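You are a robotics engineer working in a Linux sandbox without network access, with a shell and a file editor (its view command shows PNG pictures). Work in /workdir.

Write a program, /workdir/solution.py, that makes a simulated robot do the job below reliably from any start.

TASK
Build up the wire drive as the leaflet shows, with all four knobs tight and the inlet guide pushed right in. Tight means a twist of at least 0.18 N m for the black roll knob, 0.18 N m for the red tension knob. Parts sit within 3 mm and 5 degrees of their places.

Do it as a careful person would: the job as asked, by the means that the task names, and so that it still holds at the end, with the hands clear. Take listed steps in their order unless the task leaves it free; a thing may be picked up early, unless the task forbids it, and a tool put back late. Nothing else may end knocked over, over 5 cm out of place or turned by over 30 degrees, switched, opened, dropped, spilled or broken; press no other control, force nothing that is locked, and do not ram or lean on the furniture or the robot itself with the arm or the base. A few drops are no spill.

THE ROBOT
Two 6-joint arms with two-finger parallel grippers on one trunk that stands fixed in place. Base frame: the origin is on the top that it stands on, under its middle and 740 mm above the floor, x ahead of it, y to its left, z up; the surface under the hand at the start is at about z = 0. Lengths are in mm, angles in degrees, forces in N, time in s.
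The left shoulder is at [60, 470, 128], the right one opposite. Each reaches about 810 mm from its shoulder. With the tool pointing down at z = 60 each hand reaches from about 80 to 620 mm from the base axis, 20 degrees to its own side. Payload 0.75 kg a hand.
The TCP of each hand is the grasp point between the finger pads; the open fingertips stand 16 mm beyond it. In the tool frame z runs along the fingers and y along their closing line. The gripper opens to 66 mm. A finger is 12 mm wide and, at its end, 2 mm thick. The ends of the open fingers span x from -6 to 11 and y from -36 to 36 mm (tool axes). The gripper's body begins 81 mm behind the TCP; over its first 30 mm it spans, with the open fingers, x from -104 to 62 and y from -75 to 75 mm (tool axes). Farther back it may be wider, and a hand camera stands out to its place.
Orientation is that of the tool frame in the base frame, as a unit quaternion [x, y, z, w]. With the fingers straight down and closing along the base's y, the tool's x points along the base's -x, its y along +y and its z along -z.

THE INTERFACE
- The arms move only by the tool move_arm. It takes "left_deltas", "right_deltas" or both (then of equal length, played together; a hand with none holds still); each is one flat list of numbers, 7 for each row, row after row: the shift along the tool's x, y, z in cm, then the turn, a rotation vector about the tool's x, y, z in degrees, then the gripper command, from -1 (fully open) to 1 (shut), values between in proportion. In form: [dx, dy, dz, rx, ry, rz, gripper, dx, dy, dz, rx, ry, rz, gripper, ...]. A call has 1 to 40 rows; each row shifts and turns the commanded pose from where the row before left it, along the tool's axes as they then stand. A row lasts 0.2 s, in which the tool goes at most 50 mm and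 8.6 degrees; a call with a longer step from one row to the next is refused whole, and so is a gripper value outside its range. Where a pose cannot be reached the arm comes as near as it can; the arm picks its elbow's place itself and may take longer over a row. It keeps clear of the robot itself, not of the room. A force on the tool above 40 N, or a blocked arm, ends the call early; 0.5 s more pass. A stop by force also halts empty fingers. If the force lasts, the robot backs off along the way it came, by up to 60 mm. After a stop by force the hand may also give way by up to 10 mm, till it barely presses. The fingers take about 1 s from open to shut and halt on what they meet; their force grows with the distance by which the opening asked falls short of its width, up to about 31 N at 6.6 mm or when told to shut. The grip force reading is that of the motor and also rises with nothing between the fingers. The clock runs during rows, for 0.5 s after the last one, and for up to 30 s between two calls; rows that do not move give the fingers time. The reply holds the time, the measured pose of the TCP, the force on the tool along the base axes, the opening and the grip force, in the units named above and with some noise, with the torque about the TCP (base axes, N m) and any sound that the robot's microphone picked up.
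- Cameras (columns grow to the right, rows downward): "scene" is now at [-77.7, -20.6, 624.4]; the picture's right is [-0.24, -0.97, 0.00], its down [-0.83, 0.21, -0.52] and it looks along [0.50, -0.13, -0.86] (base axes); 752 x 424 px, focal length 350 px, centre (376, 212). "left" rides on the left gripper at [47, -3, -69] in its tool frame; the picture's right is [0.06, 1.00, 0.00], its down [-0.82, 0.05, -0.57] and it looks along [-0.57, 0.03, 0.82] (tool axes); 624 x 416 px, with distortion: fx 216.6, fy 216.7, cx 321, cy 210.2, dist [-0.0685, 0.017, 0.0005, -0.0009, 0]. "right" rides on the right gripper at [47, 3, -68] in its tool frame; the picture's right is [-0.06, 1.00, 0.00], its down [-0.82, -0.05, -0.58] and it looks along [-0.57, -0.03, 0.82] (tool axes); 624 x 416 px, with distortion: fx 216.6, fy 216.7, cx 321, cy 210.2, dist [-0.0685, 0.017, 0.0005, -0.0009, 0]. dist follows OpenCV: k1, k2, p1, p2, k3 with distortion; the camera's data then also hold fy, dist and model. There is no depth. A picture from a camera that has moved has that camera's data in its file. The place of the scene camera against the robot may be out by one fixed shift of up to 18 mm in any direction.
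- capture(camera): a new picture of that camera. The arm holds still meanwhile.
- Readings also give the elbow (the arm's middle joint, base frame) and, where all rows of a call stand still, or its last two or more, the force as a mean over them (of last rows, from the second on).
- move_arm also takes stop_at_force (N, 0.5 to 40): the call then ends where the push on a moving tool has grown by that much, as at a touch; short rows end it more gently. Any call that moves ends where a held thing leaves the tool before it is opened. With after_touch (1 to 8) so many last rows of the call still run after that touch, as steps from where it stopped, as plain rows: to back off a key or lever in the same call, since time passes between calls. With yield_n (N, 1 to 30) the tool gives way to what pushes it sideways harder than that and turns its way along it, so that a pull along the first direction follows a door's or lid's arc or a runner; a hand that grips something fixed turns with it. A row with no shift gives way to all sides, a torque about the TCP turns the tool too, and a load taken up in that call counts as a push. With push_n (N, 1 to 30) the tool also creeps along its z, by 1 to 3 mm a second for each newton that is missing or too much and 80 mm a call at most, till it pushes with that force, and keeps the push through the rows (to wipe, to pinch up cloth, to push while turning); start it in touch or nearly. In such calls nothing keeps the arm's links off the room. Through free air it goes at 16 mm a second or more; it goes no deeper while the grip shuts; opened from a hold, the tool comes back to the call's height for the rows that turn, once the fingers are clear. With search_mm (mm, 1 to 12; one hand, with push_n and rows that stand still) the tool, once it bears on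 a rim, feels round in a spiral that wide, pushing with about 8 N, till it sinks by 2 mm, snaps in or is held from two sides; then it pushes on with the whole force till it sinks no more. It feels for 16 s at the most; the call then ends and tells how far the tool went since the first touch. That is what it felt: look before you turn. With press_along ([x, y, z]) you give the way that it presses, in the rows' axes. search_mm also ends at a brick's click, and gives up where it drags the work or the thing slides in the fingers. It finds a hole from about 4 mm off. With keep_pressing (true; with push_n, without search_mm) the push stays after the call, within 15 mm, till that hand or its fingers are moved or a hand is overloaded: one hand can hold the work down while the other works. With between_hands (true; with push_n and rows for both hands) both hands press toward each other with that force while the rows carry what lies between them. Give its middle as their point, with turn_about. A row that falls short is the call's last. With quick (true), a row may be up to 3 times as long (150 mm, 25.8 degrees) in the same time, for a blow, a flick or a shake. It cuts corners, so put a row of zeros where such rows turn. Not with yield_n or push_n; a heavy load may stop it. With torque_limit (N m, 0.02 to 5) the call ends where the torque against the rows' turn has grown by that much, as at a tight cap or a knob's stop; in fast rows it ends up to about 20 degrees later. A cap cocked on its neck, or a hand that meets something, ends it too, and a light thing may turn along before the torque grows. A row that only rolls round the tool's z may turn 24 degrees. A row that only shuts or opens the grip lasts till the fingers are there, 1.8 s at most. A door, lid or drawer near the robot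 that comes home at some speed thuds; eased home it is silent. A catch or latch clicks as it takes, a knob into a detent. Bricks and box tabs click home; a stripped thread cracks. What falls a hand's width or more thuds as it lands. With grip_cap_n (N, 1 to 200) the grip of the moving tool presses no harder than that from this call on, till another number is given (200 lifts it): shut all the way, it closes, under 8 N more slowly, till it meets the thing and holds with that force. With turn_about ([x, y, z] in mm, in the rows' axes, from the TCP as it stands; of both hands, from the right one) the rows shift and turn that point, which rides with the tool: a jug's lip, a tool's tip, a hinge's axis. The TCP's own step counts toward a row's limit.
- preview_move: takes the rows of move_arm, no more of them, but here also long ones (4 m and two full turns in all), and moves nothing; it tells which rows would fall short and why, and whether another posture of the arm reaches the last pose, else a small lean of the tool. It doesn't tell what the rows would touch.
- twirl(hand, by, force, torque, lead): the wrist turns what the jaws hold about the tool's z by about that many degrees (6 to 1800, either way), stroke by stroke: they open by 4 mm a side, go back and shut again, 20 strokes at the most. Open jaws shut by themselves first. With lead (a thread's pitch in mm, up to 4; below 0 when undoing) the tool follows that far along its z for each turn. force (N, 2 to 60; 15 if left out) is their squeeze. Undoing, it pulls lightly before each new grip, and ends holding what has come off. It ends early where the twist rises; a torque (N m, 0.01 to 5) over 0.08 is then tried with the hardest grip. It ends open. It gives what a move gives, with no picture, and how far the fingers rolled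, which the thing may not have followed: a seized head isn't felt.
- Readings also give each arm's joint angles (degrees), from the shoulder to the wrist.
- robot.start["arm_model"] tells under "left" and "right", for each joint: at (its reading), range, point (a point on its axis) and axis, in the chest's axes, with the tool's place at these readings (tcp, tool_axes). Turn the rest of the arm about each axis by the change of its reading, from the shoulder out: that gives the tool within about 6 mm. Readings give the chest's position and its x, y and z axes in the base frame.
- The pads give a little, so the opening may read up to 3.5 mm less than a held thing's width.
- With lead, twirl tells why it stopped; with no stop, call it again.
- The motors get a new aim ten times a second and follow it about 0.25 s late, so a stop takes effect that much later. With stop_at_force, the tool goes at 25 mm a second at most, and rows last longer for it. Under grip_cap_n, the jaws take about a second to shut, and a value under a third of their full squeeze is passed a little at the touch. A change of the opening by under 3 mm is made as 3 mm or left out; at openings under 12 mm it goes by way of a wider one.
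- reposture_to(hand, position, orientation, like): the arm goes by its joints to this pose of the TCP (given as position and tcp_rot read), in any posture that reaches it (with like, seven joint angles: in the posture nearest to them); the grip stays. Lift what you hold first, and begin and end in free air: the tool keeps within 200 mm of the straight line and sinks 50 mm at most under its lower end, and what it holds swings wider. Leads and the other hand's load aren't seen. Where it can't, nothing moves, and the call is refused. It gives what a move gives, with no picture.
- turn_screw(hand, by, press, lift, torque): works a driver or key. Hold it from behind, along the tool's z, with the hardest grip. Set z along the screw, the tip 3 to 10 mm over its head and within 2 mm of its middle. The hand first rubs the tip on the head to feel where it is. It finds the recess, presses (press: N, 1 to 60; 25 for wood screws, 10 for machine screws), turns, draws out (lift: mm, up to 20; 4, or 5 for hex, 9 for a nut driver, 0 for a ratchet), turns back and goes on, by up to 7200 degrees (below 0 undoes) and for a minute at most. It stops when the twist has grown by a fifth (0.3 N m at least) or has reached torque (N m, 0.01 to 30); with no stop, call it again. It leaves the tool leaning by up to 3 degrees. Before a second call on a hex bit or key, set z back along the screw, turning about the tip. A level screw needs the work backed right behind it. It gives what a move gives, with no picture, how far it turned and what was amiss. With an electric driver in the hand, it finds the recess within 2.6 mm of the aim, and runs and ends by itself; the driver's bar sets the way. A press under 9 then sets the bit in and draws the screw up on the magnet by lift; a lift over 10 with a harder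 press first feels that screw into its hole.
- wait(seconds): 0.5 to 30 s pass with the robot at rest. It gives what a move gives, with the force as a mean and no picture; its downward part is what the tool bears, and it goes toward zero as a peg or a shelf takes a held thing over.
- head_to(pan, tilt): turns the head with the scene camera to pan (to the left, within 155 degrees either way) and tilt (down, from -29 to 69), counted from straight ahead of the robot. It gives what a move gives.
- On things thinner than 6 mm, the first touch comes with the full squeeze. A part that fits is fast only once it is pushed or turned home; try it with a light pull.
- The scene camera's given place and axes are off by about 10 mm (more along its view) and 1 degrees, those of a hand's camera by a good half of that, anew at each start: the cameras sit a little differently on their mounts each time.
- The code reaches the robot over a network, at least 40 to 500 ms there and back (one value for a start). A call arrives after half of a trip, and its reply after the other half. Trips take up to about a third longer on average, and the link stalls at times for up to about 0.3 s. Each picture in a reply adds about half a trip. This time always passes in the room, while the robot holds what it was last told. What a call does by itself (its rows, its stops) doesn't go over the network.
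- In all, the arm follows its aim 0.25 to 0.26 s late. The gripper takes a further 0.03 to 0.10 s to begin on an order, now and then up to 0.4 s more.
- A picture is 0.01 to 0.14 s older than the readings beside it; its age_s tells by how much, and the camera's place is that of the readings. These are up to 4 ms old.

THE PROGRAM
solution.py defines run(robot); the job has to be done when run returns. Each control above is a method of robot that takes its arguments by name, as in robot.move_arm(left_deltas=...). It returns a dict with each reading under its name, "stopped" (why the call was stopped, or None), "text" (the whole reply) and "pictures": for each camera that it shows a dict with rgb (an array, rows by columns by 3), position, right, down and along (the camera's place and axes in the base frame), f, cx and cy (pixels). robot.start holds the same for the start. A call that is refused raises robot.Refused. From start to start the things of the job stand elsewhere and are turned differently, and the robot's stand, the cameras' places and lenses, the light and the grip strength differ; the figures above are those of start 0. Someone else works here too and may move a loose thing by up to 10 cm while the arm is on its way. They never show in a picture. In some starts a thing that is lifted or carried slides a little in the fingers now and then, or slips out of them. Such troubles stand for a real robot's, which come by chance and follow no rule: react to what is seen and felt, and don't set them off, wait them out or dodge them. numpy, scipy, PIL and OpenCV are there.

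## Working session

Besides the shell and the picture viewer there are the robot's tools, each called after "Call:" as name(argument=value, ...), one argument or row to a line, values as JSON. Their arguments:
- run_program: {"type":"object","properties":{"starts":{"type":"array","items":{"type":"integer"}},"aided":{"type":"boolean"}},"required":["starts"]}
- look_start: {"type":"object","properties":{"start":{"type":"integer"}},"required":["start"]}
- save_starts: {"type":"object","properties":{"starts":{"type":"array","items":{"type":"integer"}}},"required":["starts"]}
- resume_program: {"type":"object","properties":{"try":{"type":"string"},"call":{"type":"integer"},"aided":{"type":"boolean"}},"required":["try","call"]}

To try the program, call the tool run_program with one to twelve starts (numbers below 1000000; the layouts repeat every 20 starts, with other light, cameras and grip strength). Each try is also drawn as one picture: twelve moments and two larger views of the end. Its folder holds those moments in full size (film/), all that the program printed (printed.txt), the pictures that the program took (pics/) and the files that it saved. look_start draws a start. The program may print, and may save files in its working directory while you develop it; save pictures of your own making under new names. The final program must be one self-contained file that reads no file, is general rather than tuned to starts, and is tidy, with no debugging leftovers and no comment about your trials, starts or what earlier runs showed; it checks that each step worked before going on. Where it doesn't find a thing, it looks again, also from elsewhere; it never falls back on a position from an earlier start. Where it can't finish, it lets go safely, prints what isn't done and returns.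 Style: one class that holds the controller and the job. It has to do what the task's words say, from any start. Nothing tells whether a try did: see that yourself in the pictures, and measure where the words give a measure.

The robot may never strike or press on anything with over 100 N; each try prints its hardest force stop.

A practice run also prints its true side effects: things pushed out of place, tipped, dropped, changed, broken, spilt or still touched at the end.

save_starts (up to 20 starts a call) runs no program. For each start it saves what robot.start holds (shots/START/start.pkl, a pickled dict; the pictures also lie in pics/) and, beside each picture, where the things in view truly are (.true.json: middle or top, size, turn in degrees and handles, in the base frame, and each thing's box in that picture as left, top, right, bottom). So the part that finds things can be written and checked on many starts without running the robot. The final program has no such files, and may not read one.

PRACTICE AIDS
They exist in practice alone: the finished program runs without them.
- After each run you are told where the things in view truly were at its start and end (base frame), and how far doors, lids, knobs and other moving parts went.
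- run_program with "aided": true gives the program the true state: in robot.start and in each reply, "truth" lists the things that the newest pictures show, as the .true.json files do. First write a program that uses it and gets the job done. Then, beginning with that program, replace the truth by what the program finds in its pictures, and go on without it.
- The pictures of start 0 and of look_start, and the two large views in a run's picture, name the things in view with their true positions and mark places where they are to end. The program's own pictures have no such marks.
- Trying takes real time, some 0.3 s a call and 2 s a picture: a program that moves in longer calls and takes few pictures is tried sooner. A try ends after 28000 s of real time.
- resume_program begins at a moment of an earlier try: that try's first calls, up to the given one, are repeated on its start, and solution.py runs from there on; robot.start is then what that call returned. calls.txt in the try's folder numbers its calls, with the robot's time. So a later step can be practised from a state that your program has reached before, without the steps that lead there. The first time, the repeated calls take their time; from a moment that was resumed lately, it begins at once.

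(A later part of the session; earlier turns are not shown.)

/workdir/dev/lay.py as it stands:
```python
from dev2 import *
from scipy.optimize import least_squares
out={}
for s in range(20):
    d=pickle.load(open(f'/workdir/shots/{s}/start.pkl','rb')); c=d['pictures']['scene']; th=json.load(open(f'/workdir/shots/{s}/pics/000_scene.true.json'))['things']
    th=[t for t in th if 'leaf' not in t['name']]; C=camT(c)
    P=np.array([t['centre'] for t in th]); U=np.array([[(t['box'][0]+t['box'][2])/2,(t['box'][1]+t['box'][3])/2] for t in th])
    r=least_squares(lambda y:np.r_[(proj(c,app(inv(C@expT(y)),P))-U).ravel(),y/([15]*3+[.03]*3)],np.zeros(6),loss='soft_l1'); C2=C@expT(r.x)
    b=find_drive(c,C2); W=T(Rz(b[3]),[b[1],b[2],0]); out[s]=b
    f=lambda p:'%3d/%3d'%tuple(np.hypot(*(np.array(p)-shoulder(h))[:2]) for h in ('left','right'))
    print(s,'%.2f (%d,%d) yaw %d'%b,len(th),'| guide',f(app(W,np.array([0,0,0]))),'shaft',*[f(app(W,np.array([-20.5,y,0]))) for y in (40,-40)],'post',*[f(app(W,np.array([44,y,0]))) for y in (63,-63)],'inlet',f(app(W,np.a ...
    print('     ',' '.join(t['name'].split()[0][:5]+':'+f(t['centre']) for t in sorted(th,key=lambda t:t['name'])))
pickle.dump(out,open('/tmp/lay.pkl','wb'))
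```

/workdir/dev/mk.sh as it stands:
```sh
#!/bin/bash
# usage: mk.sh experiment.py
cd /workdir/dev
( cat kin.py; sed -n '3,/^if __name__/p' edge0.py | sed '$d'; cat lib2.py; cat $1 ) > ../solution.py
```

```bash
cd /workdir; cat src/mk.sh; cat src/d_ctrl.py
```

```text
#!/bin/bash
cd /workdir/src
cat a_geo.py b_models.py c_vision.py d_ctrl.py e_job.py > core.py
( cat core.py dev.py $1 ) > ../solution.py
python -m py_compile ../solution.py
# ---------------------------------------------------------------- the controller and the job

CALIBRATION_VIEWS = [(0, 75, 260), (45, 60, 220), (90, 45, 220), (90, 70, 190), (135, 60, 200),
                     (180, 75, 200), (0, 50, 200), (-45, 70, 200), (60, 30, 230)]


class WireDriveBuilder:
    def __init__(self, robot):
        self.robot = robot
        self.now = robot.start
        self.opening = {hand: 66.0 for hand in SIDE}
        self.lag = {hand: np.zeros(6) for hand in SIDE}
        # The drive's x, y, z and yaw; then for each arm six joint offsets and its camera's mounting error.
        self.state = np.zeros(28)
        self.doubt = spread(30, 30, 1, 4, *[1.5, 1.5, 1.5, 3, 3, 3, 8, 8, 8, 0.7, 0.7, 0.7] * 2)
        self.wood, self.scene_error = {}, np.eye(4)
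        self.leaflet, self.fitted, self.loose = [], [], []
        self.held = dict.fromkeys(SIDE)

    # ------------------------------------------------------------ what the robot knows of itself

    def arm_errors(self, hand, state=None):
        state = self.state if state is None else state
        return state[4:16] if hand == 'left' else state[16:]

    def drive(self, state=None):
        state = self.state if state is None else state
        return shift(*state[:3]) @ turn('z', state[3])

    def mount(self, hand, state=None):
        return CAMERA_MOUNT[hand] @ twist(self.arm_errors(hand, state)[6:])

    def angles(self, hand):
        """The joint angles as read; the tool's pose gives them more finely than the list of joints."""
        pose = shift(*self.now[hand + '_position'])
        pose[:3, :3] = Rotation.from_quat(self.now[hand + '_tcp_rot']).as_matrix()
        q = joints(hand, pose)
        return np.delete(self.now[hand + '_joint angles'], 2) if q is None else q

    def pose_at(self, hand, q, state=None):
        return forward(hand, q + self.arm_errors(hand, state)[:6])

    def tool(self, hand, state=None):
        return self.pose_at(hand, self.angles(hand), state)

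    def camera(self, hand, state=None):
        return self.tool(hand, state) @ self.mount(hand, state)

    def width(self, hand):
        return self.now[hand + '_width']

    def solve(self, hand, pose, margin=2):
        """The joint readings at which the tool truly has that pose; None if it is out of reach."""
        q = joints(hand, pose)
        if q is None:
            return None
        q = q - self.arm_errors(hand)[:6]
        inside = (q > JOINT_LOW + margin).all() and (q < JOINT_HIGH - margin).all()
        return q if inside and q[2] > ELBOW_BEND + 4 * margin else None

    # ------------------------------------------------------------ moving

    def rows(self, hand, path, hold=0):
        """The rows that take the joints along the path, each joint led by as much as its friction."""
        q, lag = self.angles(hand), self.lag[hand]
        moving = np.ptp([q, *path], axis=0) > 0.03
        grip = float(1 - self.opening[hand] / 33)
        aim, rows = motor_aim(hand, q, lag), []
        for following in path:
            lag = np.where(moving, -np.sign(following - q), lag)
            q, before, aim = following, aim, motor_aim(hand, following, lag)
            rows.append([*map(float, np.round(untwist(inv(before) @ aim), 4) / [10, 10, 10, 1, 1, 1]), grip])
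        return rows + [[0.0] * 6 + [grip]] * hold, lag

    def follow(self, hand, path, hold=1, **options):
        """Runs the path; returns whether it ran to its end."""
        rows, self.lag[hand] = self.rows(hand, path, hold)
        for first in range(0, len(rows), 40):
            self.now = self.robot.move_arm(**{hand + '_deltas': sum(rows[first:first + 40], [])}, **options)
            if self.now['stopped']:
                return False
        return True

    def path(self, hand, goal, step, start=None):
        """Joint readings on a straight way to the goal, easing in and out, with at most step mm a row."""
        q0, q1 = self.angles(hand) if start is None else start, self.solve(hand, goal, 0.5)
        if q1 is None:
            raise RuntimeError('a pose is out of reach of the %s arm' % hand)
        origin = self.pose_at(hand, q0)
        count = int(1.3 * max(apart(origin, goal), 6 * abs(q1 - q0).max(),
                              5 * np.linalg.norm(untwist(inv(origin) @ goal)[3:])) / step) + 1
        pace = np.minimum(np.minimum(np.arange(count) + 1, np.arange(count, 0, -1)), 3)
        path = []
        for share in np.cumsum(pace) / pace.sum():
            blend = q0 + (q1 - q0) * share
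            pose = self.pose_at(hand, blend)
            pose[:3, 3] = origin[:3, 3] + (goal - origin)[:3, 3] * share
            if apart(origin, goal) < 130:
                pose[:3, :3] = self.lean_between(origin, goal, pose, share)
            q = self.solve(hand, pose, 0.5)
            path.append(blend if q is None or abs(q - blend).max() > 40 else q)
        return path

    @staticmethod
    def lean_between(origin, goal, pose, share):
        """The pose's axes, leant so that its z lies that share of the way between the origin's and the goal's."""
        wanted = unit(origin[:3, 2] + (goal - origin)[:3, 2] * share)
        return cv2.Rodrigues(np.cross(pose[:3, 2], wanted))[0] @ pose[:3, :3]

    def move(self, hand, goal, step=25, **options):
        return self.follow(hand, self.path(hand, goal, step), **options)

    def settle(self, hand, goal, within=0.4, tries=5):
        """Corrects the tool's place till it is that near the goal sideways."""
        for _ in range(tries):
            miss = self.tool(hand)[:3, 3] - goal[:3, 3]
            if np.hypot(*miss[:2]) < within and abs(miss[2]) < 3 * within:
                break
            self.move(hand, goal, 10)

    def set_jaws(self, hand, opening, hold=0, **options):
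        self.opening[hand] = float(np.clip(opening, 0, 66))
        self.follow(hand, [], hold=1 + hold, **options)

    def roll(self, hand):
        return SIDE[hand] * self.angles(hand)[5]

    def rolling(self, hand, angles):
        """The path on which the wrist alone turns to those angles, clockwise as the tool looks."""
        return [np.r_[self.angles(hand)[:5], SIDE[hand] * angle] for angle in angles]

    def roll_to(self, hand, angle, step=23, **options):
        count = int(abs(angle - self.roll(hand)) / step) + 1
        return self.follow(hand, self.rolling(hand, np.linspace(self.roll(hand), angle, count + 1)[1:]), **options)

    def press(self, hand, direction, force, path=(), hold=2, **options):
        """Pushes in that direction (base axes) with that force, while following the path."""
        ahead = self.solve(hand, shift(*3 * direction) @ self.tool(hand), -5)
        along = unit((inv(forward(hand, self.angles(hand))) @ forward(hand, ahead))[:3, 3])
        self.lag[hand] = np.where(abs(ahead - self.angles(hand)) > 0.05, np.sign(self.angles(hand) - ahead),
                                  self.lag[hand])
        return self.follow(hand, list(path), hold, push_n=force, press_along=along.tolist(), **options)

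    def robot_allows(self, hand, path):
        """Whether the arm can go that way without meeting the robot itself."""
        rows, _ = self.rows(hand, path[::-1][::len(path) // 24 + 1][::-1])
        return 'every row is in reach' in self.robot.preview_move(**{hand + '_deltas': sum(rows, [])})

    def obstacles(self, without=None):
        shapes = [shape_of(part) for part in self.loose if without is None or not overlap(part, without)]
        return sum(shapes, placed(DRIVE + self.fitted, self.drive()) + self.leaflet)

    def room(self, tools, opening, obstacles, load=None):
        """For each pose of the tool, the least distance of the hand and its load from the obstacles."""
        points, margins = hand_points(opening)
        if load is not None:
            corners = hull(placed(SHAPES[load['kind']], load['grip']))
            points, margins = np.vstack([points, corners]), np.r_[margins, np.zeros(len(corners))]
        points = np.array([apply(tool, points) for tool in tools])
        low, high = points.min((0, 1)) - 30, points.max((0, 1)) + 30
        near = [solid for solid in obstacles
                if (hull([solid]).max(0) > low).all() and (hull([solid]).min(0) < high).all()]
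        gaps = gap_to(near, points.reshape(-1, 3)).reshape(len(tools), -1)
        return (np.minimum(gaps, points[..., 2] + 30 * (margins < 5)) - margins).min(1)

    def raised(self, hand, pose, height):
        """The pose lifted to that height, and drawn toward the shoulder as far as the arm's reach needs."""
        back = unit((shoulder(hand) - pose[:3, 3]) * [1, 1, 0])
        for pull in range(0, 200, 4):
            lifted = shift(*back[:2] * pull, max(0, height - pose[2, 3])) @ pose
            if self.solve(hand, lifted, 3) is not None:
                return lifted
        return pose

    def route(self, hand, goal):
        """The lowest way to the goal that keeps clear of the things and of the robot; None if there is none."""
        start, obstacles, routes = self.tool(hand), self.obstacles(), []
        detours = [[]] + [[shift(x, -y * SIDE[hand], 0)] for x, y in ((300, 230), (330, 100), (330, 380))]
        for detour in detours:
            for height in (0, 95, 135, 175, 215):
                if height == 0 and (detour or apart(start, goal) > 90):
                    continue
                stops = [start, *[place @ self.facing(hand, place) for place in detour], goal]
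                stops = [self.raised(hand, stop, height) for stop in stops] * (height > 0) + [goal]
                path = [self.angles(hand)]
                for stop in stops:
                    if apart(self.pose_at(hand, path[-1]), stop) > 3 or stop is goal or stop is stops[-2]:
                        path += self.path(hand, stop, 28, path[-1])
                tools = [self.pose_at(hand, q) for q in path]
                room = self.room(tools, self.width(hand), obstacles, self.held[hand])
                needed = [min(14, room[0] + 0.2 * apart(tool, start), room[-1] + 0.2 * apart(tool, goal))
                          for tool in tools]
                routes.append((min(room - needed), path[1:]))
                if routes[-1][0] > -2 and self.robot_allows(hand, path[1:]):
                    return path[1:]
        for lack, path in sorted(routes, key=lambda route: -route[0]):
            if -7 < lack <= -2 and self.robot_allows(hand, path):
                return path
        return None

    @staticmethod
    def facing(hand, place):
        """The axes of a tool that points down at that place with its wrist at rest."""
        return turn('z', np.degrees(np.arctan2(*(place[:3, 3] - shoulder(hand))[1::-1]))) @ DOWN

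    def travel(self, hand, goal):
        path = self.route(hand, goal)
        return path is not None and self.follow(hand, path, hold=2)

    def rest_pose(self, hand):
        return shift(250, -370 * SIDE[hand], 240) @ DOWN

    def park(self, hand):
        if apart(self.tool(hand), self.rest_pose(hand)) > 30 and not self.travel(hand, self.rest_pose(hand)):
            self.move(hand, self.raised(hand, self.tool(hand), 240))
            self.move(hand, self.rest_pose(hand))

    # ------------------------------------------------------------ looking

    def look(self, camera):
        view = dict(self.robot.capture(camera=camera)['pictures'][camera])
        view['edges'] = edge_channels(view['rgb'])
        if camera in SIDE:
            view['pose'] = self.camera(camera)
            view['free'] = ~finger_mask(view, self.mount(camera), self.width(camera))
        else:
            view['pose'] = shift(*view['position'])
            axes = np.transpose([view['right'], view['down'], view['along']])
            view['pose'][:3, :3] = Rotation.from_matrix(axes).as_matrix()
            view['pose'] = self.scene_error @ view['pose']
            view['free'] = np.ones(view['rgb'].shape[:2], bool)
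        if camera not in self.wood:
            self.wood[camera] = wood_tone(view)
        view['like'] = likenesses(view['rgb'], self.wood[camera])
        return view

    def linearise(self, predict, state):
        pose = predict(state)
        slopes = [untwist(inv(pose) @ predict(state + d)) / 0.01 for d in np.eye(len(state)) * 0.01]
        return pose, np.transpose(slopes)

    def learn(self, predict, noise, fit):
        """Fits a pose that the state predicts, and corrects the state by it (a Kalman step)."""
        prior, slopes = self.linearise(predict, self.state)
        expected = slopes @ self.doubt @ slopes.T + noise
        pose, covariance, share = fit(prior, expected)
        if share < 0.6:
            return prior, share
        measured = np.linalg.inv(np.linalg.inv(covariance) - 0.999999 * np.linalg.inv(expected))
        seen = pose @ twist(measured @ np.linalg.solve(expected, untwist(inv(prior) @ pose)))
        state = self.state
        for _ in range(3):
            prior, slopes = self.linearise(predict, state)
            gain = self.doubt @ slopes.T @ np.linalg.inv(slopes @ self.doubt @ slopes.T + noise + measured)
            state = self.state + gain @ (untwist(inv(prior) @ seen) + slopes @ (state - self.state))
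        doubt = self.doubt - gain @ slopes @ self.doubt
        self.state, self.doubt = state, (doubt + doubt.T) / 2
        return pose, share

    def see_fingers(self, hand):
        """Finds how the hand's camera sits, from its own fingers in the picture."""
        view = self.look(hand)
        dark = -np.clip(view['edges'][..., 0], 0, 90)
        edges = finger_edges(self.width(hand))

        def fit(prior, expected):
            def edges_at(pose):
                return edges[lookup(np.ones(dark.shape, bool), project(view, apply(pose, edges[:, :3])))]
            return fit_edges(view, edges_at, prior, expected, (24, 16, 8, 4), (2.5, 2), dark)
        return self.learn(lambda state: inv(self.mount(hand, state)), spread(*[0.15] * 3, *[0.05] * 3), fit)[1]

    def see_drive(self, hand, view, screens=()):
        """The drive's pose as this hand sees it from where it stands, and how well the picture fits."""
        def fit(prior, expected):
            unsure, start, coarse = np.sqrt(expected.diagonal()[:3].max()), None, ()
            if unsure > 4:
                start, coarse = inv(view['pose']) @ find_drive(view)[0], (25, 15, 8)
            elif unsure > 1:
                coarse = (12, 6)
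            first, cool = prior if start is None else start, -view['edges'][..., 1].copy()
            if coarse:
                first = fit_edges(view, lambda pose: visible_edges(view, [PLATE], pose, BLOCKS + hidden),
                                  prior, expected, coarse, (), cool, first)[0]
            return fit_edges(view, lambda pose: visible_edges(view, DRIVE, pose, hidden + self.fitted),
                             prior, expected, (), (6, 3, 2, 2) if coarse else (4, 2.5, 2), start=first)
        hidden = placed(screens, inv(self.drive()))
        camera = self.camera(hand)
        pose, share = self.learn(lambda state: inv(self.camera(hand, state)) @ self.drive(state),
                                 spread(0.3, 0.3, 0.4, 0.1, 0.1, 0.1), fit)
        view['pose'] = self.camera(hand)
        return view['pose'] @ pose, share

    def viewpoint(self, target, heading, dip, distance):
        """The tool's pose that shows the target clear of the fingers, from that way and distance."""
        eye = shift(*target) @ turn('z', heading) @ turn('y', dip) @ shift(-distance)
        return eye @ turn('y', -69) @ DOWN @ shift(-47, 0, 69)

    def calibrate(self, hand):
        for opening in (30, 66):
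            self.set_jaws(hand, opening, hold=2)
            self.see_fingers(hand)
        for heading, dip, distance in CALIBRATION_VIEWS:
            for nearer in (0, 30, 60, 100):
                target = apply(self.drive(), [0, -0.7 * nearer * SIDE[hand], 55])
                goal = self.viewpoint(target, heading * SIDE[hand], dip, distance + 0.4 * nearer)
                if goal[2, 3] > 125 and self.solve(hand, goal, 4) is not None:
                    path = self.path(hand, goal, 25)
                    if self.robot_allows(hand, path):
                        self.follow(hand, path, hold=2)
                        self.see_drive(hand, self.look(hand))
                        break
```

```bash
cd /workdir; cat src/e_job.py
```

```text
    def begin(self):
        for hand in SIDE:
            self.move(hand, self.rest_pose(hand))
        self.now = self.robot.head_to(pan=0, tilt=60)
        view = self.look('scene')
        drive, _ = find_drive(view)
        leaflet, _ = find_leaflet(view)
        self.state[:4] = *drive[:3, 3], yaw_of(drive)
        self.leaflet = placed(LEAFLET, leaflet)
        for hand in SIDE:
            self.calibrate(hand)
            self.park(hand)
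        self.scene_error = shift(*(self.drive()[:2, 3] - drive[:2, 3] - [3, 0]))
        self.leaflet = placed(self.leaflet, self.scene_error)
        self.notice(self.look('scene'))

    # ------------------------------------------------------------ the loose parts

    def notice(self, view):
        """Brings the list of loose parts up to date with this picture."""
        built = placed(DRIVE + self.fitted, self.drive())
        view['clear'] = view['free'] & ~covered(view, built + self.leaflet, 3)
        eye, parts = view['pose'][:3, 3], []
        for kind, pose, score in find_parts(view, SHAPES):
            part = dict(kind=kind, pose=pose, score=score)
            if middle_of(part)[0, 0] < 570 and gap_to(built, middle_of(part))[0] > 5:
                parts.append(part)
        for part in self.loose:
            shown = seen_at(view, view['clear'], hull(shape_of(part))).mean()
            if shown < 0.9 or np.linalg.norm(middle_of(part) - eye) > 1.8 * eye[2]:
                parts.append(part)
        self.loose = []
        for part in sorted(parts, key=lambda p: -p['score'] - 0.2 * (p['kind'] == 'pressure arm')):
            if not any(overlap(part, other) for other in self.loose):
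                self.loose.append(part)

    def forget(self, part):
        self.loose = [other for other in self.loose if not overlap(part, other)]

    def see_shape(self, view, kind, pose, doubt, screens=(), reach=5):
        """Fits a part's edges in the picture; returns its pose and the share of them that was found."""
        def edges_at(fit):
            return visible_edges(view, SHAPES[kind], fit, hidden)
        hidden = placed(screens, inv(pose))
        fit, _, share = fit_edges(view, edges_at, inv(view['pose']) @ pose, doubt, (), (reach, 3, 2, 2))
        return view['pose'] @ fit, share

    def see_loose(self, hand, part):
        """Looks at a part from nearby; returns it as now seen, or None if it is not there."""
        view, kind = self.look(hand), part['kind']
        self.notice(view)
        near = [other for other in self.loose if other['kind'] == kind and apart(other['pose'], part['pose']) < 25]
        part = near[0] if near else part
        pose, score = best_match(view, kind, part['pose'], 6, (0, -10, 10) if PERIOD[kind] else (0,))
        others = [other for other in self.loose if other is not part]
        pose, share = self.see_shape(view, kind, pose, spread(2, 2, 1, 0.5, 0.5, 6 if PERIOD[kind] else 0.01),
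                                     placed(DRIVE, self.drive()))
        self.note('loose', kind, 'score %.2f share %.2f' % (score, share), pose[:3, 3], round(yaw_of(pose)))
        self.loose = others
        if score < 0.4 or share < 0.35:
            return None
        part = dict(kind=kind, pose=levelled(pose), score=score)
        self.forget(part)
        self.loose.append(part)
        return part

    def see_held(self, hand, view):
        """Finds how the held part sits in the fingers; returns the share of its edges that was found."""
        part, tool = self.held[hand], view['pose'] @ inv(self.mount(hand))
        doubt = spread_at(spread(2, 0.5, 1.5, 1, 3, 1.5), part['grip'])
        pose, share = self.see_shape(view, part['kind'], tool @ part['grip'], doubt)
        self.note('held', part['kind'], 'share %.2f' % share, untwist(inv(tool) @ pose @ inv(part['grip'])), 'w', self.width(hand))
        part['grip'] = inv(tool) @ pose
        return share

    def holds(self, hand):
        return self.held[hand] is not None and -5 < self.width(hand) - self.held[hand]['width'] < 3

    # ------------------------------------------------------------ choosing how to hold a part

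    def strain(self, hand, tool):
        """A cost for a pose of the tool that grows near the ends of the arm's range."""
        q = self.solve(hand, tool, 3)
        if q is None:
            return np.inf
        return (max(0, 55 - q[2]) / 15 + max(0, abs(q[5]) - 120) / 30
                + max(0, q[2] - 140) / 4 + max(0, q[0] - 73) / 2)

    def stances(self, hand, kind, grip, pose, way, obstacles):
        """The poses, cheapest first, from which the hand can hold a part there and leave by that way."""
        tools = [pose @ turn('z', angle) @ inv(grip['pose']) for angle in range(0, 360, PERIOD[kind] or 15)]
        costs = np.array([self.strain(hand, tool) + self.strain(hand, shift(*way) @ tool) for tool in tools]) / 2
        tools, costs = [tool for tool, cost in zip(tools, costs) if cost < np.inf], costs[costs < np.inf]
        if not tools:
            return []
        room = np.minimum(*[self.room([shift(*way * share) @ tool for tool in tools], grip['width'] + 9, obstacles)
                            for share in (0, 0.5)])
        costs = costs + np.clip(6 - room, 0, None) / 2
        return sorted([(c, tool) for c, r, tool in zip(costs, room, tools) if r > -0.5], key=lambda s: s[0])

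    def plans(self, part, place, way, fitting):
        """The ways in which one hand can take the part and bring it to that place."""
        kind, plans, obstacles = part['kind'], [], self.obstacles(part)
        for hand in SIDE:
            for grip in GRIPS[kind]:
                takes = grip['fits'] >= fitting and self.stances(hand, kind, grip, part['pose'], LIFT, obstacles)
                puts = takes and self.stances(hand, kind, grip, place, way, obstacles)
                if puts:
                    plans.append(dict(cost=grip['cost'] + takes[0][0] + puts[0][0] + 10 * max(0, 0.6 - part['score']),
                                      part=part, hand=hand, grip=grip, takes=takes, puts=puts, way=way,
                                      fitting=fitting))
        return plans

    def detours(self, part, seat, way):
        """Plans that set the part down at a free place from which it can be fitted."""
        obstacles, plans = self.obstacles(part), []
        places = np.mgrid[160:480:25, -300:301:25, 10:11].reshape(3, -1).T
        size = np.linalg.norm(np.ptp(hull(SHAPES[part['kind']]), axis=0)[:2]) / 2
        places = places[gap_to(obstacles, places) > size + 30]
        places = places[np.argsort(np.linalg.norm(places - [220, 0, 0], axis=1))]
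        for x, y, _ in places[:120:3]:
            for angle in range(0, PERIOD[part['kind']] or 1, 60):
                spot = shift(x, y) @ turn('z', angle) @ shift(*-hull(SHAPES[part['kind']]).mean(0)[:2])
                first = self.plans(part, spot, LIFT, False)
                then = first and self.plans(dict(part, pose=spot), seat, way, True)
                if then:
                    later = min(plan['cost'] for plan in then)
                    plans += [dict(plan, cost=plan['cost'] + later + 5) for plan in first]
            if len(plans) > 60:
                break
        return plans

    def allowed(self, hand, stances, way):
        """The first of the stances that the arm can take without meeting the robot itself."""
        for _, tool in stances[:6]:
            stops = [self.pose_at(hand, self.angles(hand)), self.raised(hand, tool, 150), shift(*way) @ tool, tool]
            path = [self.angles(hand)]
            for stop in stops[1:]:
                path += self.path(hand, stop, 120, path[-1])
            if self.robot_allows(hand, path[1:]):
                return tool
        return None

    def choose(self, step):
        """The best plan that brings a part to the step's seat, or nearer to it; None if there is none."""
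        seat, way = self.drive() @ step['seat'], step['out'] * (step['depth'] + 8)
        parts = [part for part in self.loose if part['kind'] == step['kind']][:3]
        plans = [plan for part in parts for plan in self.plans(part, seat, way, True)]
        for widened in (False, True):
            if widened:
                plans += [plan for part in parts[:2] for plan in self.detours(part, seat, way)]
            for plan in sorted(plans, key=lambda plan: plan['cost'])[:8]:
                if plan['cost'] < 8 or widened:
                    plan['take'] = self.allowed(plan['hand'], plan['takes'], LIFT)
                    plan['put'] = self.allowed(plan['hand'], plan['puts'], plan['way'])
                    if plan['take'] is not None and plan['put'] is not None:
                        return plan
        return None

    # ------------------------------------------------------------ taking and placing

    def take(self, plan):
        """Picks the part up; returns whether it is in the hand."""
        hand, grip, part = plan['hand'], plan['grip'], plan['part']
        self.park(OTHER[hand])
        self.set_jaws(hand, grip['width'] + 26)
        if not self.travel(hand, shift(*LIFT) @ plan['take']):
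            return False
        part = self.see_loose(hand, part)
        if part is None:
            return False
        stances = self.stances(hand, part['kind'], grip, part['pose'], LIFT, self.obstacles(part))
        tools = [tool for _, tool in stances if apart(tool, plan['take']) < 15
                 and np.linalg.norm(untwist(inv(tool) @ plan['take'])[3:]) < (12 if PERIOD[part['kind']] else 8)]
        if not tools:
            return False
        self.set_jaws(hand, grip['width'] + 13)
        self.settle(hand, shift(*LIFT * 0.8) @ tools[0], 1.5, 2)
        self.move(hand, shift(z=4) @ tools[0], 8)
        self.settle(hand, tools[0], 0.8, 4)
        self.note('at grasp', untwist(inv(tools[0]) @ self.tool(hand)))
        self.set_jaws(hand, 0, hold=2, grip_cap_n=200)
        self.forget(part)
        seen = inv(self.tool(hand)) @ tools[0] @ grip['pose']
        self.held[hand] = dict(kind=part['kind'], width=grip['width'], grip=shift(y=(grip['pose'] - seen)[1, 3]) @ seen)
        self.move(hand, shift(*LIFT) @ tools[0], 8, hold=2)
        return self.holds(hand) and self.see_held(hand, self.look(hand)) > 0.35

    def let_go(self, hand):
        """Opens the fingers a little and lifts them clear."""
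        self.set_jaws(hand, self.width(hand) + 10, hold=2, grip_cap_n=200)
        self.held[hand] = None
        self.move(hand, self.raised(hand, self.tool(hand), self.tool(hand)[2, 3] + 30), 8, hold=2)

    def set_down(self, plan):
        hand, part = plan['hand'], self.held[plan['hand']]
        if not self.travel(hand, shift(*LIFT) @ plan['put']) or not self.holds(hand):
            return
        self.see_held(hand, self.look(hand))
        place = levelled(self.tool(hand) @ part['grip'])
        place[2, 3] = 0
        self.move(hand, shift(z=4) @ place @ inv(part['grip']), 8)
        self.move(hand, shift(z=-1) @ place @ inv(part['grip']), 2, hold=2)
        self.note('set down', untwist(inv(place) @ self.tool(hand) @ part['grip']))
        self.let_go(hand)
        self.loose.append(dict(kind=part['kind'], pose=place, score=0.9))
        self.see_loose(hand, self.loose[-1])

    def aim(self, hand, step):
        """Looks at the held part and the drive; returns the part's seat, turned as the part is held."""
        view, part = self.look(hand), self.held[hand]
        self.see_held(hand, view)
        drive, _ = self.see_drive(hand, view, placed(SHAPES[part['kind']], self.tool(hand) @ part['grip']))
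        seat = drive @ step['seat']
        angle, period = yaw_of(inv(seat) @ self.tool(hand) @ part['grip']), PERIOD[part['kind']]
        return seat @ turn('z', angle - (wrap(angle, period) if period else 0))

    def lead(self, hand, step, seat, gap, pace=6):
        """Brings the held part to that distance from its seat."""
        self.move(hand, shift(*step['out'] * gap) @ seat @ inv(self.held[hand]['grip']), pace)

    def offset(self, hand, step, seat):
        """How far the held part still is from its seat, and how far its leading end lies to the side."""
        end = [0, -28.8, 8] if step['kind'] == 'inlet guide' else [0, 0, 0]
        miss = apply(self.tool(hand) @ self.held[hand]['grip'], end) - apply(seat, end)
        return miss @ step['out'], np.linalg.norm(np.cross(miss, step['out']))

    def line_up(self, hand, step, seat):
        """Brings the part to the mouth of its seat, always from one side, so that friction plays no tricks."""
        for attempt in range(8):
            for gap in (9, 5, 1.5)[attempt == 0:]:
                self.lead(hand, step, seat, step['depth'] + gap)
            self.note('lined', untwist(inv(seat) @ self.tool(hand) @ self.held[hand]['grip']), '%.1f' % self.offset(hand, step, seat)[1])
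            if self.offset(hand, step, seat)[1] < 0.8 + 0.1 * attempt:
                break

    def enter(self, hand, step):
        """Starts the held part on its seat; returns the seat, or None if the part does not go on."""
        for _ in range(4):
            seat = self.aim(hand, step)
            self.lead(hand, step, seat, step['depth'] + 8)
            seat = self.aim(hand, step)
            self.line_up(hand, step, seat)
            self.press(hand, -step['out'], 8, search_mm=3)
            self.see_held(hand, self.look(hand))
            self.note('pressed', untwist(inv(seat) @ self.tool(hand) @ self.held[hand]['grip']), self.now[hand + '_wrist_force'])
            if self.offset(hand, step, seat)[0] < step['depth'] - (1 if 'knob' in step['kind'] else 4):
                return seat
            self.ease(hand, step)
            self.lead(hand, step, seat, step['depth'] + 8)
        return None

    def ease(self, hand, step):
        """Takes the push off a part."""
        self.press(hand, -step['out'], 1, hold=5, yield_n=1)

    def work_home(self, hand, step, seat):
        """Pushes a started part on, turning a round one to and fro till it is home."""
        for force in (5, 10) if step['out'] is UP else (15, 30):
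            if self.offset(hand, step, seat)[0] < (1.5 if step['out'] is UP else -9):
                break
            turns = (5, 10, 15, 10, 5, 0, -5, -10, -15, -10, -5, 0) if not PERIOD[step['kind']] else [0] * 10
            self.press(hand, -step['out'], force, self.rolling(hand, self.roll(hand) + np.array(turns)))
            self.see_held(hand, self.look(hand))
            self.note('worked', force, untwist(inv(seat) @ self.tool(hand) @ self.held[hand]['grip']), self.now[hand + '_wrist_force'])
        self.ease(hand, step)
        self.note('eased', untwist(inv(seat) @ self.tool(hand) @ self.held[hand]['grip']), self.now[hand + '_wrist_force'])

    def twist_on(self, hand):
        return np.dot(self.now[hand + '_moment'], self.tool(hand)[:3, 2])

    def screw_home(self, hand, step, seat):
        part = self.held[hand]
        axis = seat @ inv(GRIPS[step['kind']][0]['pose'])
        self.press(hand, -UP, 3, self.rolling(hand, np.linspace(self.roll(hand), 165, 16)[1:]))
        self.note('first', untwist(inv(seat) @ self.tool(hand) @ part['grip']), self.twist_on(hand))
        self.ease(hand, step)
        height = self.offset(hand, step, seat)[0]
        for stroke in range(12):
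            self.set_jaws(hand, part['width'] + 9, hold=1)
            self.roll_to(hand, -165)
            goal = shift(z=max(height, 1)) @ axis
            goal = goal @ turn('z', yaw_of(inv(goal) @ self.tool(hand)))
            self.settle(hand, goal, 0.8, 4)
            self.note('  seen', self.see_seated(hand, step), untwist(inv(goal) @ self.tool(hand)))
            self.set_jaws(hand, 0, hold=1, grip_cap_n=10)
            free = self.roll_to(hand, 165, torque_limit=0.12)
            self.note('stroke', stroke, 'roll %.0f' % self.roll(hand), 'twist %.2f' % self.twist_on(hand), self.now[hand + '_wrist_force'], self.width(hand), self.now[hand + '_grasp_force'])
            height -= 1.15 * (self.roll(hand) + 165) / 330
            if not free and height < 2:
                break
        self.set_jaws(hand, part['width'] + 9, hold=1)
        self.roll_to(hand, -60)
        self.roll_to(hand, -30, 3)
        self.note('free twist %.2f' % self.twist_on(hand))
        self.set_jaws(hand, 0, hold=2, grip_cap_n=200)
        out = []
        for k in range(self.tighten_steps):
            self.roll_to(hand, self.roll(hand) + 4, 2)
            out.append((round(self.roll(hand), 1), round(-self.twist_on(hand), 2)))
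        self.note('tighten', np.array(out).T.tolist())

    tighten_steps = 22

    def see_seated(self, hand, step):
        """How far from its seat the part is seen to stand, and the share of its edges that shows it."""
        view = self.look(hand)
        drive, _ = self.see_drive(hand, view, placed(SHAPES[step['kind']], self.drive() @ step['seat']))
        doubt = spread(*(0.3 + 2 * step['out']), 0.3, 0.3, 0.3)
        fits = [self.see_shape(view, step['kind'], drive @ shift(*step['out'] * gap) @ step['seat'], doubt,
                               placed(self.fitted + BLOCKS, drive), 4) for gap in np.arange(0, step['depth'], 3.5)]
        pose, share = max(fits, key=lambda fit: fit[1])
        return round((inv(drive @ step['seat']) @ pose)[:3, 3] @ step['out'], 2), round(share, 2)

    def fit(self, plan, step):
        hand = plan['hand']
        if not self.travel(hand, shift(*plan['way']) @ plan['put']) or not self.holds(hand):
            return False
        if 'knob' in step['kind']:
            self.roll_to(hand, -150, 12)
        seat = self.enter(hand, step)
        if seat is None:
            return False
        if 'knob' in step['kind']:
            self.screw_home(hand, step, seat)
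        else:
            self.work_home(hand, step, seat)
        self.let_go(hand)
        self.note('SEATED', self.see_seated(hand, step))
        return True

    def install(self, step):
        for _ in range(10):
            plan = self.choose(step)
            if plan is None:
                self.note('no plan', [(p['kind'], p['pose'][:2, 3].round(), round(p['score'], 2)) for p in self.loose])
                raise RuntimeError('no plan')
            self.note('plan', plan['hand'], 'cost %.1f' % plan['cost'], 'fit' if plan['fitting'] else 'STAGE', 'tilt %.0f' % tilt_of(plan['take'] @ DOWN), plan['take'][:3, 3], plan['put'][:3, 3])
            if self.take(plan):
                if not plan['fitting']:
                    self.set_down(plan)
                elif self.fit(plan, step):
                    self.fitted += placed(SHAPES[step['kind']], step['seat'])
                    return
            if self.held[plan['hand']]:
                raise RuntimeError('still held %s' % self.width(plan['hand']))
        raise RuntimeError('too many tries')

    def build(self):
        self.begin()
        for step in STEPS:
            self.note('== STEP', step['kind'], step['seat'][:3, 3], 't=%.0f' % self.now['time_s'])
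            self.install(step)
        for hand in SIDE:
            self.park(hand)

    def note(self, *words):
        print('  ', *words)
```

```bash
cd /workdir; cat src/dev.py; cat src/du.py; cat src/lay.py; cat src/e6.py; ls runs
```

```text
import pickle, time
np.set_printoptions(precision=2, suppress=True, linewidth=200)
class Spy:
    def __init__(s, r, log): s.r, s.log, s.start, s.Refused, s.truth = r, log, r.start, r.Refused, None
    def __getattr__(s, name):
        def call(**kw):
            rep = getattr(s.r, name)(**kw)
            if rep.get('truth'): s.truth = rep['truth']
            if name not in ('capture', 'preview_move'):
                s.log.append(dict(kind=name, args=kw, r={k: v for k, v in rep.items() if k != 'pictures'}))
                odd = [k + ': ' + str(v) for k, v in rep.items() if 'joints allow' not in k and not k.startswith(('left_', 'right_', 'chest', 'head', 'time_s', 'text', 'pictures', 'truth')) and v is not None]
                if odd or name in ('twirl',): print('    [%s t=%.1f]' % (name, rep['time_s']), [o.replace('; the commanded pose is now the measured one', '') for o in odd if not o.startswith('stopped in row')])
            return rep
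        return call
class Dev(WireDriveBuilder):
    tag = None
    def __init__(s, robot):
        s.log = []; super().__init__(Spy(robot, s.log))
    def look(s, camera):
        v = super().look(camera)
        s.log.append(dict(kind='pic', h=camera, tag=s.tag, view={k: x for k, x in v.items() if k not in ('edges', 'free', 'like', 'clear')}, state=s.state.copy(), truth=s.robot.truth,
                          r={k: x for k, x in s.now.items() if k not in ('pictures', 'text', 'arm_model')}, tool=s.tool(camera) if camera in SIDE else None, mount=s.mount(camera) if camera in SIDE else None))
        s.npic = getattr(s, 'npic', -1) + 1
        return v
    def see_fingers(s, hand):
        r = super().see_fingers(hand); r < 0.8 and print('fingers', hand, '%.2f' % r, s.arm_errors(hand)[6:]); return r
    def see_drive(s, hand, view, screens=()):
        before = s.drive(); cam = s.camera(hand); pose, share = super().see_drive(hand, view, screens)
        d = untwist(inv(inv(cam) @ before) @ inv(view['pose']) @ pose)
        if share < 0.65 or abs(d[:3]).max() > 1.2: print('   #%d drive' % s.npic, hand, '%.2f' % share, 'innov', d, 'W', s.state[:4])
        s.log[-1].update(drive=pose, cam=view['pose']); return pose, share
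    def note(s, *w): print('  #%d' % getattr(s, 'npic', -1), *w)
    def save(s):
        pickle.dump(s.log, open('log.pkl', 'wb')); print('END' + ' ' * 3000)
    def things(s, name):
        t = s.robot.truth; t = t['things'] if isinstance(t, dict) else t
        return [x for x in t if name in x['name']]
def run(robot):
    b = Dev(robot)
    try: experiment(b)
    except Exception:
        import traceback; print(traceback.format_exc())
    b.save()
import sys,pickle,json,glob; sys.path.insert(0,'/workdir/src'); sys.path.append('/workdir/dev')
exec(''.join(open('/workdir/src/'+f).read() for f in ('a_geo.py','b_models.py','c_vision.py','d_ctrl.py','e_job.py')))
from mont import mont
np.set_printoptions(precision=2, suppress=True, linewidth=200)
def load(run): return pickle.load(open(f'/workdir/runs/{run}/log.pkl','rb'))
def pics(run,tag=None): return [e for e in load(run) if e['kind']=='pic' and (tag is None or e.get('tag')==tag)]
def bgr(e): return np.ascontiguousarray((e['view'] if 'view' in e else e)['rgb'][...,::-1])
def rd(r,h):
    M=shift(*r[h+'_position']); M[:3,:3]=Rotation.from_quat(r[h+'_tcp_rot']).as_matrix(); return M
def mkview(e):
    v=dict(e['view']); v['edges']=edge_channels(v['rgb']); h=e['h']
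    v['free']=~finger_mask(v,e['mount'],e['r'][h+'_width']) if h in SIDE else np.ones(v['rgb'].shape[:2],bool); return v
def draw(v,items,centre=None,half=60,sc=3.5,gam=.7):
    im=cv2.resize((255*(v['rgb'][...,::-1]/255.)**gam).astype(np.uint8),None,fx=sc,fy=sc,interpolation=cv2.INTER_CUBIC)
    for pts,col in items:
        for p in project(v,pts): cv2.circle(im,tuple(np.round(((p+.5)*sc-.5)*16).astype(int)),18,col,-1,cv2.LINE_AA,4)
    if centre is not None:
        u=project(v,centre); im=cv2.getRectSubPix(im,(int(2*half*sc),)*2,tuple(map(float,u*sc)))
    return np.ascontiguousarray(im[::-1,::-1])
def joint(build,par,free,views,Ms,priors,S,schedule,prior=2.0):
    """refine model parameters and poses; the edges' motion per parameter is found by nearest marks"""
    from scipy.spatial import cKDTree
    par=dict(par); p0=dict(par); Si=np.linalg.inv(S)
    for rng in schedule:
        shape=build(par); n=len(free); N=n+6*len(Ms); obs=[]
        alt=[build(dict(par,**{k:par[k]+0.004})) for k in free]
        for v,M in zip(views,Ms):
            rows=visible_edges(v,shape,M); eye=inv(M)[:3,3]; P=rows[:,:3]; dX=[]
            for a in alt:
                Q=np.vstack([solid_edges(s,eye) for s in a])[:,:3]; d,i=cKDTree(Q).query(P); dX.append((Q[i]-P)/0.004*(d<0.02)[:,None])
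            px=project(v,apply(M,P)); al=unit(project(v,apply(M,P+.1*rows[:,3:6]))-px); nr=al[:,::-1]*[-1,1]
            off,g=find_edges(v['edges'],px,nr,rng,False); obs.append((P,np.array(dX),px+nr*off[:,None],nr,rows[:,9]*np.minimum(g/12,1)))
        dp=np.zeros(n)
        for it in range(4):
            H=np.zeros((N,N)); g=np.zeros(N); R=[]
            for j,(v,(P,dX,uv,nr,w0)) in enumerate(zip(views,obs)):
                M=Ms[j]; X=P+np.tensordot(dp,dX,1); f=lambda M,X:((project(v,apply(M,X))-uv)*nr).sum(1); r=f(M,X); R.append(r[w0>0])
                J=np.array([(f(M,X+.01*d)-r)/.01 for d in dX]+[(f(M@twist(d),X)-r)/.01 for d in np.eye(6)*.01]).T
                s=max(.5,rng*.45); w=w0/(1+(r/s)**2)/(1.5*s)**2; ix=np.r_[np.arange(n),n+6*j+np.arange(6)]
                H[np.ix_(ix,ix)]+=J.T@(J*w[:,None]); g[ix]+=J.T@(w*r); ix=ix[n:]; H[np.ix_(ix,ix)]+=Si; g[ix]+=Si@untwist(inv(priors[j])@M)
            H[np.arange(n),np.arange(n)]+=1/prior**2; g[:n]+=(dp+[par[k]-p0[k] for k in free])/prior**2
            d=-np.linalg.solve(H,g); dp+=d[:n]
            for j in range(len(Ms)): Ms[j]=Ms[j]@twist(d[n+6*j:n+6*j+6])
        for k,x in zip(free,dp): par[k]+=x
    R=np.concatenate(R); print('inl',(np.abs(R)<0.7).mean().round(3),'med',np.median(np.abs(R)).round(3),{k:round(float(v),2) for k,v in par.items()})
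    return par,Ms
KIND={'centre guide':('centre guide',90,(0,0)),'drive gear':('gear',0,(0,0)),'blue feed roll':('feed roll',0,(0,0)),'black roll knob':('black knob',0,(0,0)),'red tension knob':('red knob',0,(0,0)),'pressure arm':('pressure arm',90,(15,0)),'inlet guide':('inlet guide',-90,(0,5.5))}
def truepose(t): k,y,o=KIND[t['name']]; return k,shift(*t['centre'][:2])@turn('z',t['yaw']+y)@shift(*o)
def rays(v,px):
    K=np.array([[v['f'],0,v['cx']],[0,v.get('fy',v['f']),v['cy']],[0,0,1]]); u=cv2.undistortPoints(np.asarray(px,float)[:,None],K,np.array(v.get('dist',np.zeros(5)),float))[:,0]; return np.c_[u,np.ones(len(u))]
def shot(s,cam):
    from scipy.optimize import least_squares
    d=pickle.load(open(f'/workdir/shots/{s}/start.pkl','rb')); v=dict(d['pictures'][cam]); C=shift(*v['position']); C[:3,:3]=Rotation.from_matrix(np.transpose([v['right'],v['down'],v['along']])).as_matrix()
    th=[t for t in json.load(open(f'/workdir/shots/{s}/pics/000_{cam}.true.json'))['things'] if t['name'] in KIND and 'box' in t]; H,W=v['rgb'].shape[:2]
    th=[t for t in th if t['box'][0]>3 and t['box'][1]>3 and t['box'][2]<W-3 and t['box'][3]<H-3]; v['nominal']=C
    if len(th)<4: return None,None
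    pts=[np.vstack([apply(truepose(t)[1]@so['at'],so['marks'][:,:3]) for so in SHAPES[truepose(t)[0]]]) for t in th]
    def res(y):
        A=inv(C@twist(y)); r=[]
        for t,p in zip(th,pts): u=project(v,apply(A,p)); r+=list((u.min(0)+u.max(0))/2-(np.add(t['box'][:2],t['box'][2:])/2-.5))
        return np.r_[r,y/([15]*3+[3]*3)]
    r=least_squares(res,np.zeros(6),loss='soft_l1'); v['pose']=C@twist(r.x); v['edges']=edge_channels(v['rgb'])
    v['free']=np.ones((H,W),bool) if cam=='scene' else ~finger_mask(v,CAMERA_MOUNT[cam]@shift(z=5),62); v['res']=np.median(abs(r.fun[:-6]))
    return v,th
from du import *
import time
class R: start={}
class B(WireDriveBuilder):
    def allowed(s,h,st,w): return st[0][1]
def layout(s):
    b=B(R); v,_=shot(s,'scene'); v['like']=likenesses(v['rgb'],wood_tone(v)); D=find_drive(v)[0]; b.state[:4]=D[0,3]+2,D[1,3],0,0; b.leaflet=placed(LEAFLET,find_leaflet(v)[0])
    for c in ('scene','left','right'):
        for k in (s,s+20,s+40):
            for t in json.load(open(f'/workdir/shots/{k}/pics/000_{c}.true.json'))['things']:
                if t['name'] in KIND:
                    p=dict(kind=truepose(t)[0],pose=truepose(t)[1],score=.8)
                    if not any(overlap(p,o) for o in b.loose): b.loose.append(p)
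    return b
if __name__=='__main__':
  for s in range(20):
    b=layout(s); out=[]; t0=time.time(); n=len(b.loose)
    for st in STEPS:
        o=''
        for k in range(3):
            p=b.choose(st)
            if p is None: o+='NONE'; break
            o+='%s%.0f'%(p['hand'][0],p['cost'])+('/%.0f'%tilt_of(p['take']@DOWN) if tilt_of(p['take']@DOWN)>20 else ''); b.forget(p['part'])
            if p['fitting']: break
            o+='>'; b.loose.append(dict(p['part'],pose=p['put']@p['grip']['pose']))
        out.append(o); b.fitted+=placed(SHAPES[st['kind']],st['seat'])
    print(s,b.state[:2].round(),n,' '.join(out),'%.0fs'%(time.time()-t0),[(p['kind'],p['pose'][:2,3].round()) for p in b.loose])
def experiment(b): b.build()
002_start0
003_start0
004_start0
005_start1
006_start0
007_start1
007_start17
007_start18
007_start3
008_start0
008_start1
009_start10
009_start13
012_start6
013_start6
```

```bash
cd /workdir; src/mk.sh e6.py
```

```text
(no output)
```

Call:
run_program(
  starts=[3,6],
)

```text
start 3: the program ran to its end; ended at 240 s after 128 calls; force stops 0; side effects: none; picture: runs/014_start3/film.png
truly, at the start (base frame, mm): centre guide middle [184.0, 113.0, 17.0], turned -159.0 degrees; inlet guide middle [103.0, 204.0, 8.0], turned 72.0 degrees; drive gear middle [402.0, 74.0, 12.0], turned -111.0 degrees; blue feed roll middle [146.0, -31.0, 7.0], turned 65.0 degrees; pressure arm middle [407.0, -269.0, 14.0], turned -45.0 degrees; drive gear middle [319.0, 311.0, 12.0], turned 41.0 degrees; blue feed roll middle [261.0, 194.0, 7.0], turned 164.0 degrees; pressure arm middle [429.0, -145.0, 14.0], turned 147.0 degrees; black roll knob middle [318.0, -194.0, 10.0], turned 70.0 degrees; red tension knob middle [199.0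, -236.0, 14.0], turned 60.0 degrees; black roll knob middle [279.0, -262.0, 10.0], turned 41.0 degrees; red tension knob middle [181.0, -297.0, 14.0], turned -66.0 degrees; wire drive leaflet middle [602.0, 2.0, 133.0], turned -89.0 degrees
truly, at the end (base frame, mm): centre guide middle [290.0, -50.0, 67.0], turned -89.0 degrees; inlet guide middle [103.0, 204.0, 8.0], turned 72.0 degrees; drive gear middle [402.0, 74.0, 12.0], turned -111.0 degrees; blue feed roll middle [146.0, -31.0, 7.0], turned 65.0 degrees; pressure arm middle [407.0, -269.0, 14.0], turned -45.0 degrees; drive gear middle [270.0, -10.0, 64.0], turned -47.0 degrees; blue feed roll middle [261.0, 194.0, 7.0], turned 164.0 degrees; pressure arm middle [429.0, -145.0, 14.0], turned 147.0 degrees; black roll knob middle [318.0, -194.0, 10.0], turned 70.0 degrees; red tension knob middle [199.0, -236.0, 14.0], turned 60.0 degrees; black roll knob middle [279.0, -262.0, 10.0], turned 41.0 degrees; red tension knob middle [181.0, -297.0, 14.0], turned -66.0 degrees; wire drive leaflet middle [602.0, 2.0, 133.0], turned -89.0 degrees

start 6: the program ran to its end; ended at 142 s after 61 calls; force stops 0; side effects: none; picture: runs/014_start6/film.png
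truly, at the start (base frame, mm): centre guide middle [85.0, 68.0, 17.0], turned 70.0 degrees; inlet guide middle [98.0, 214.0, 8.0], turned 60.0 degrees; drive gear middle [231.0, 155.0, 12.0], turned -24.0 degrees; blue feed roll middle [364.0, -186.0, 7.0], turned 9.0 degrees; pressure arm middle [212.0, -401.0, 14.0], turned -112.0 degrees; drive gear middle [21.0, 114.0, 12.0], turned -134.0 degrees; blue feed roll middle [334.0, 59.0, 7.0], turned 36.0 degrees; pressure arm middle [438.0, -444.0, 14.0], turned 76.0 degrees; black roll knob middle [246.0, -210.0, 10.0], turned 171.0 degrees; red tension knob middle [75.0, -139.0, 14.0], turned -48.0 degrees; black roll knob middle [277.0, -270.0, 10.0], turned -167.0 degrees; red tension knob middle [152.0, -198.0, 14.0], turned -81.0 degrees; wire drive leaflet middle [536.0, -43.0, 133.0], turned -91.0 degrees
truly, at the end (base frame, mm): centre guide middle [85.0, 68.0, 17.0], turned 70.0 degrees; inlet guide middle [98.0, 214.0, 8.0], turned 60.0 degrees; drive gear middle [231.0, 155.0, 12.0], turned -24.0 degrees; blue feed roll middle [364.0, -186.0, 7.0], turned 9.0 degrees; pressure arm middle [212.0, -401.0, 14.0], turned -112.0 degrees; drive gear middle [21.0, 114.0, 12.0], turned -134.0 degrees; blue feed roll middle [334.0, 59.0, 7.0], turned 36.0 degrees; pressure arm middle [438.0, -444.0, 14.0], turned 76.0 degrees; black roll knob middle [246.0, -210.0, 10.0], turned 171.0 degrees; red tension knob middle [75.0, -139.0, 14.0], turned -48.0 degrees; black roll knob middle [277.0, -270.0, 10.0], turned -167.0 degrees; red tension knob middle [152.0, -198.0, 14.0], turned -81.0 degrees
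```

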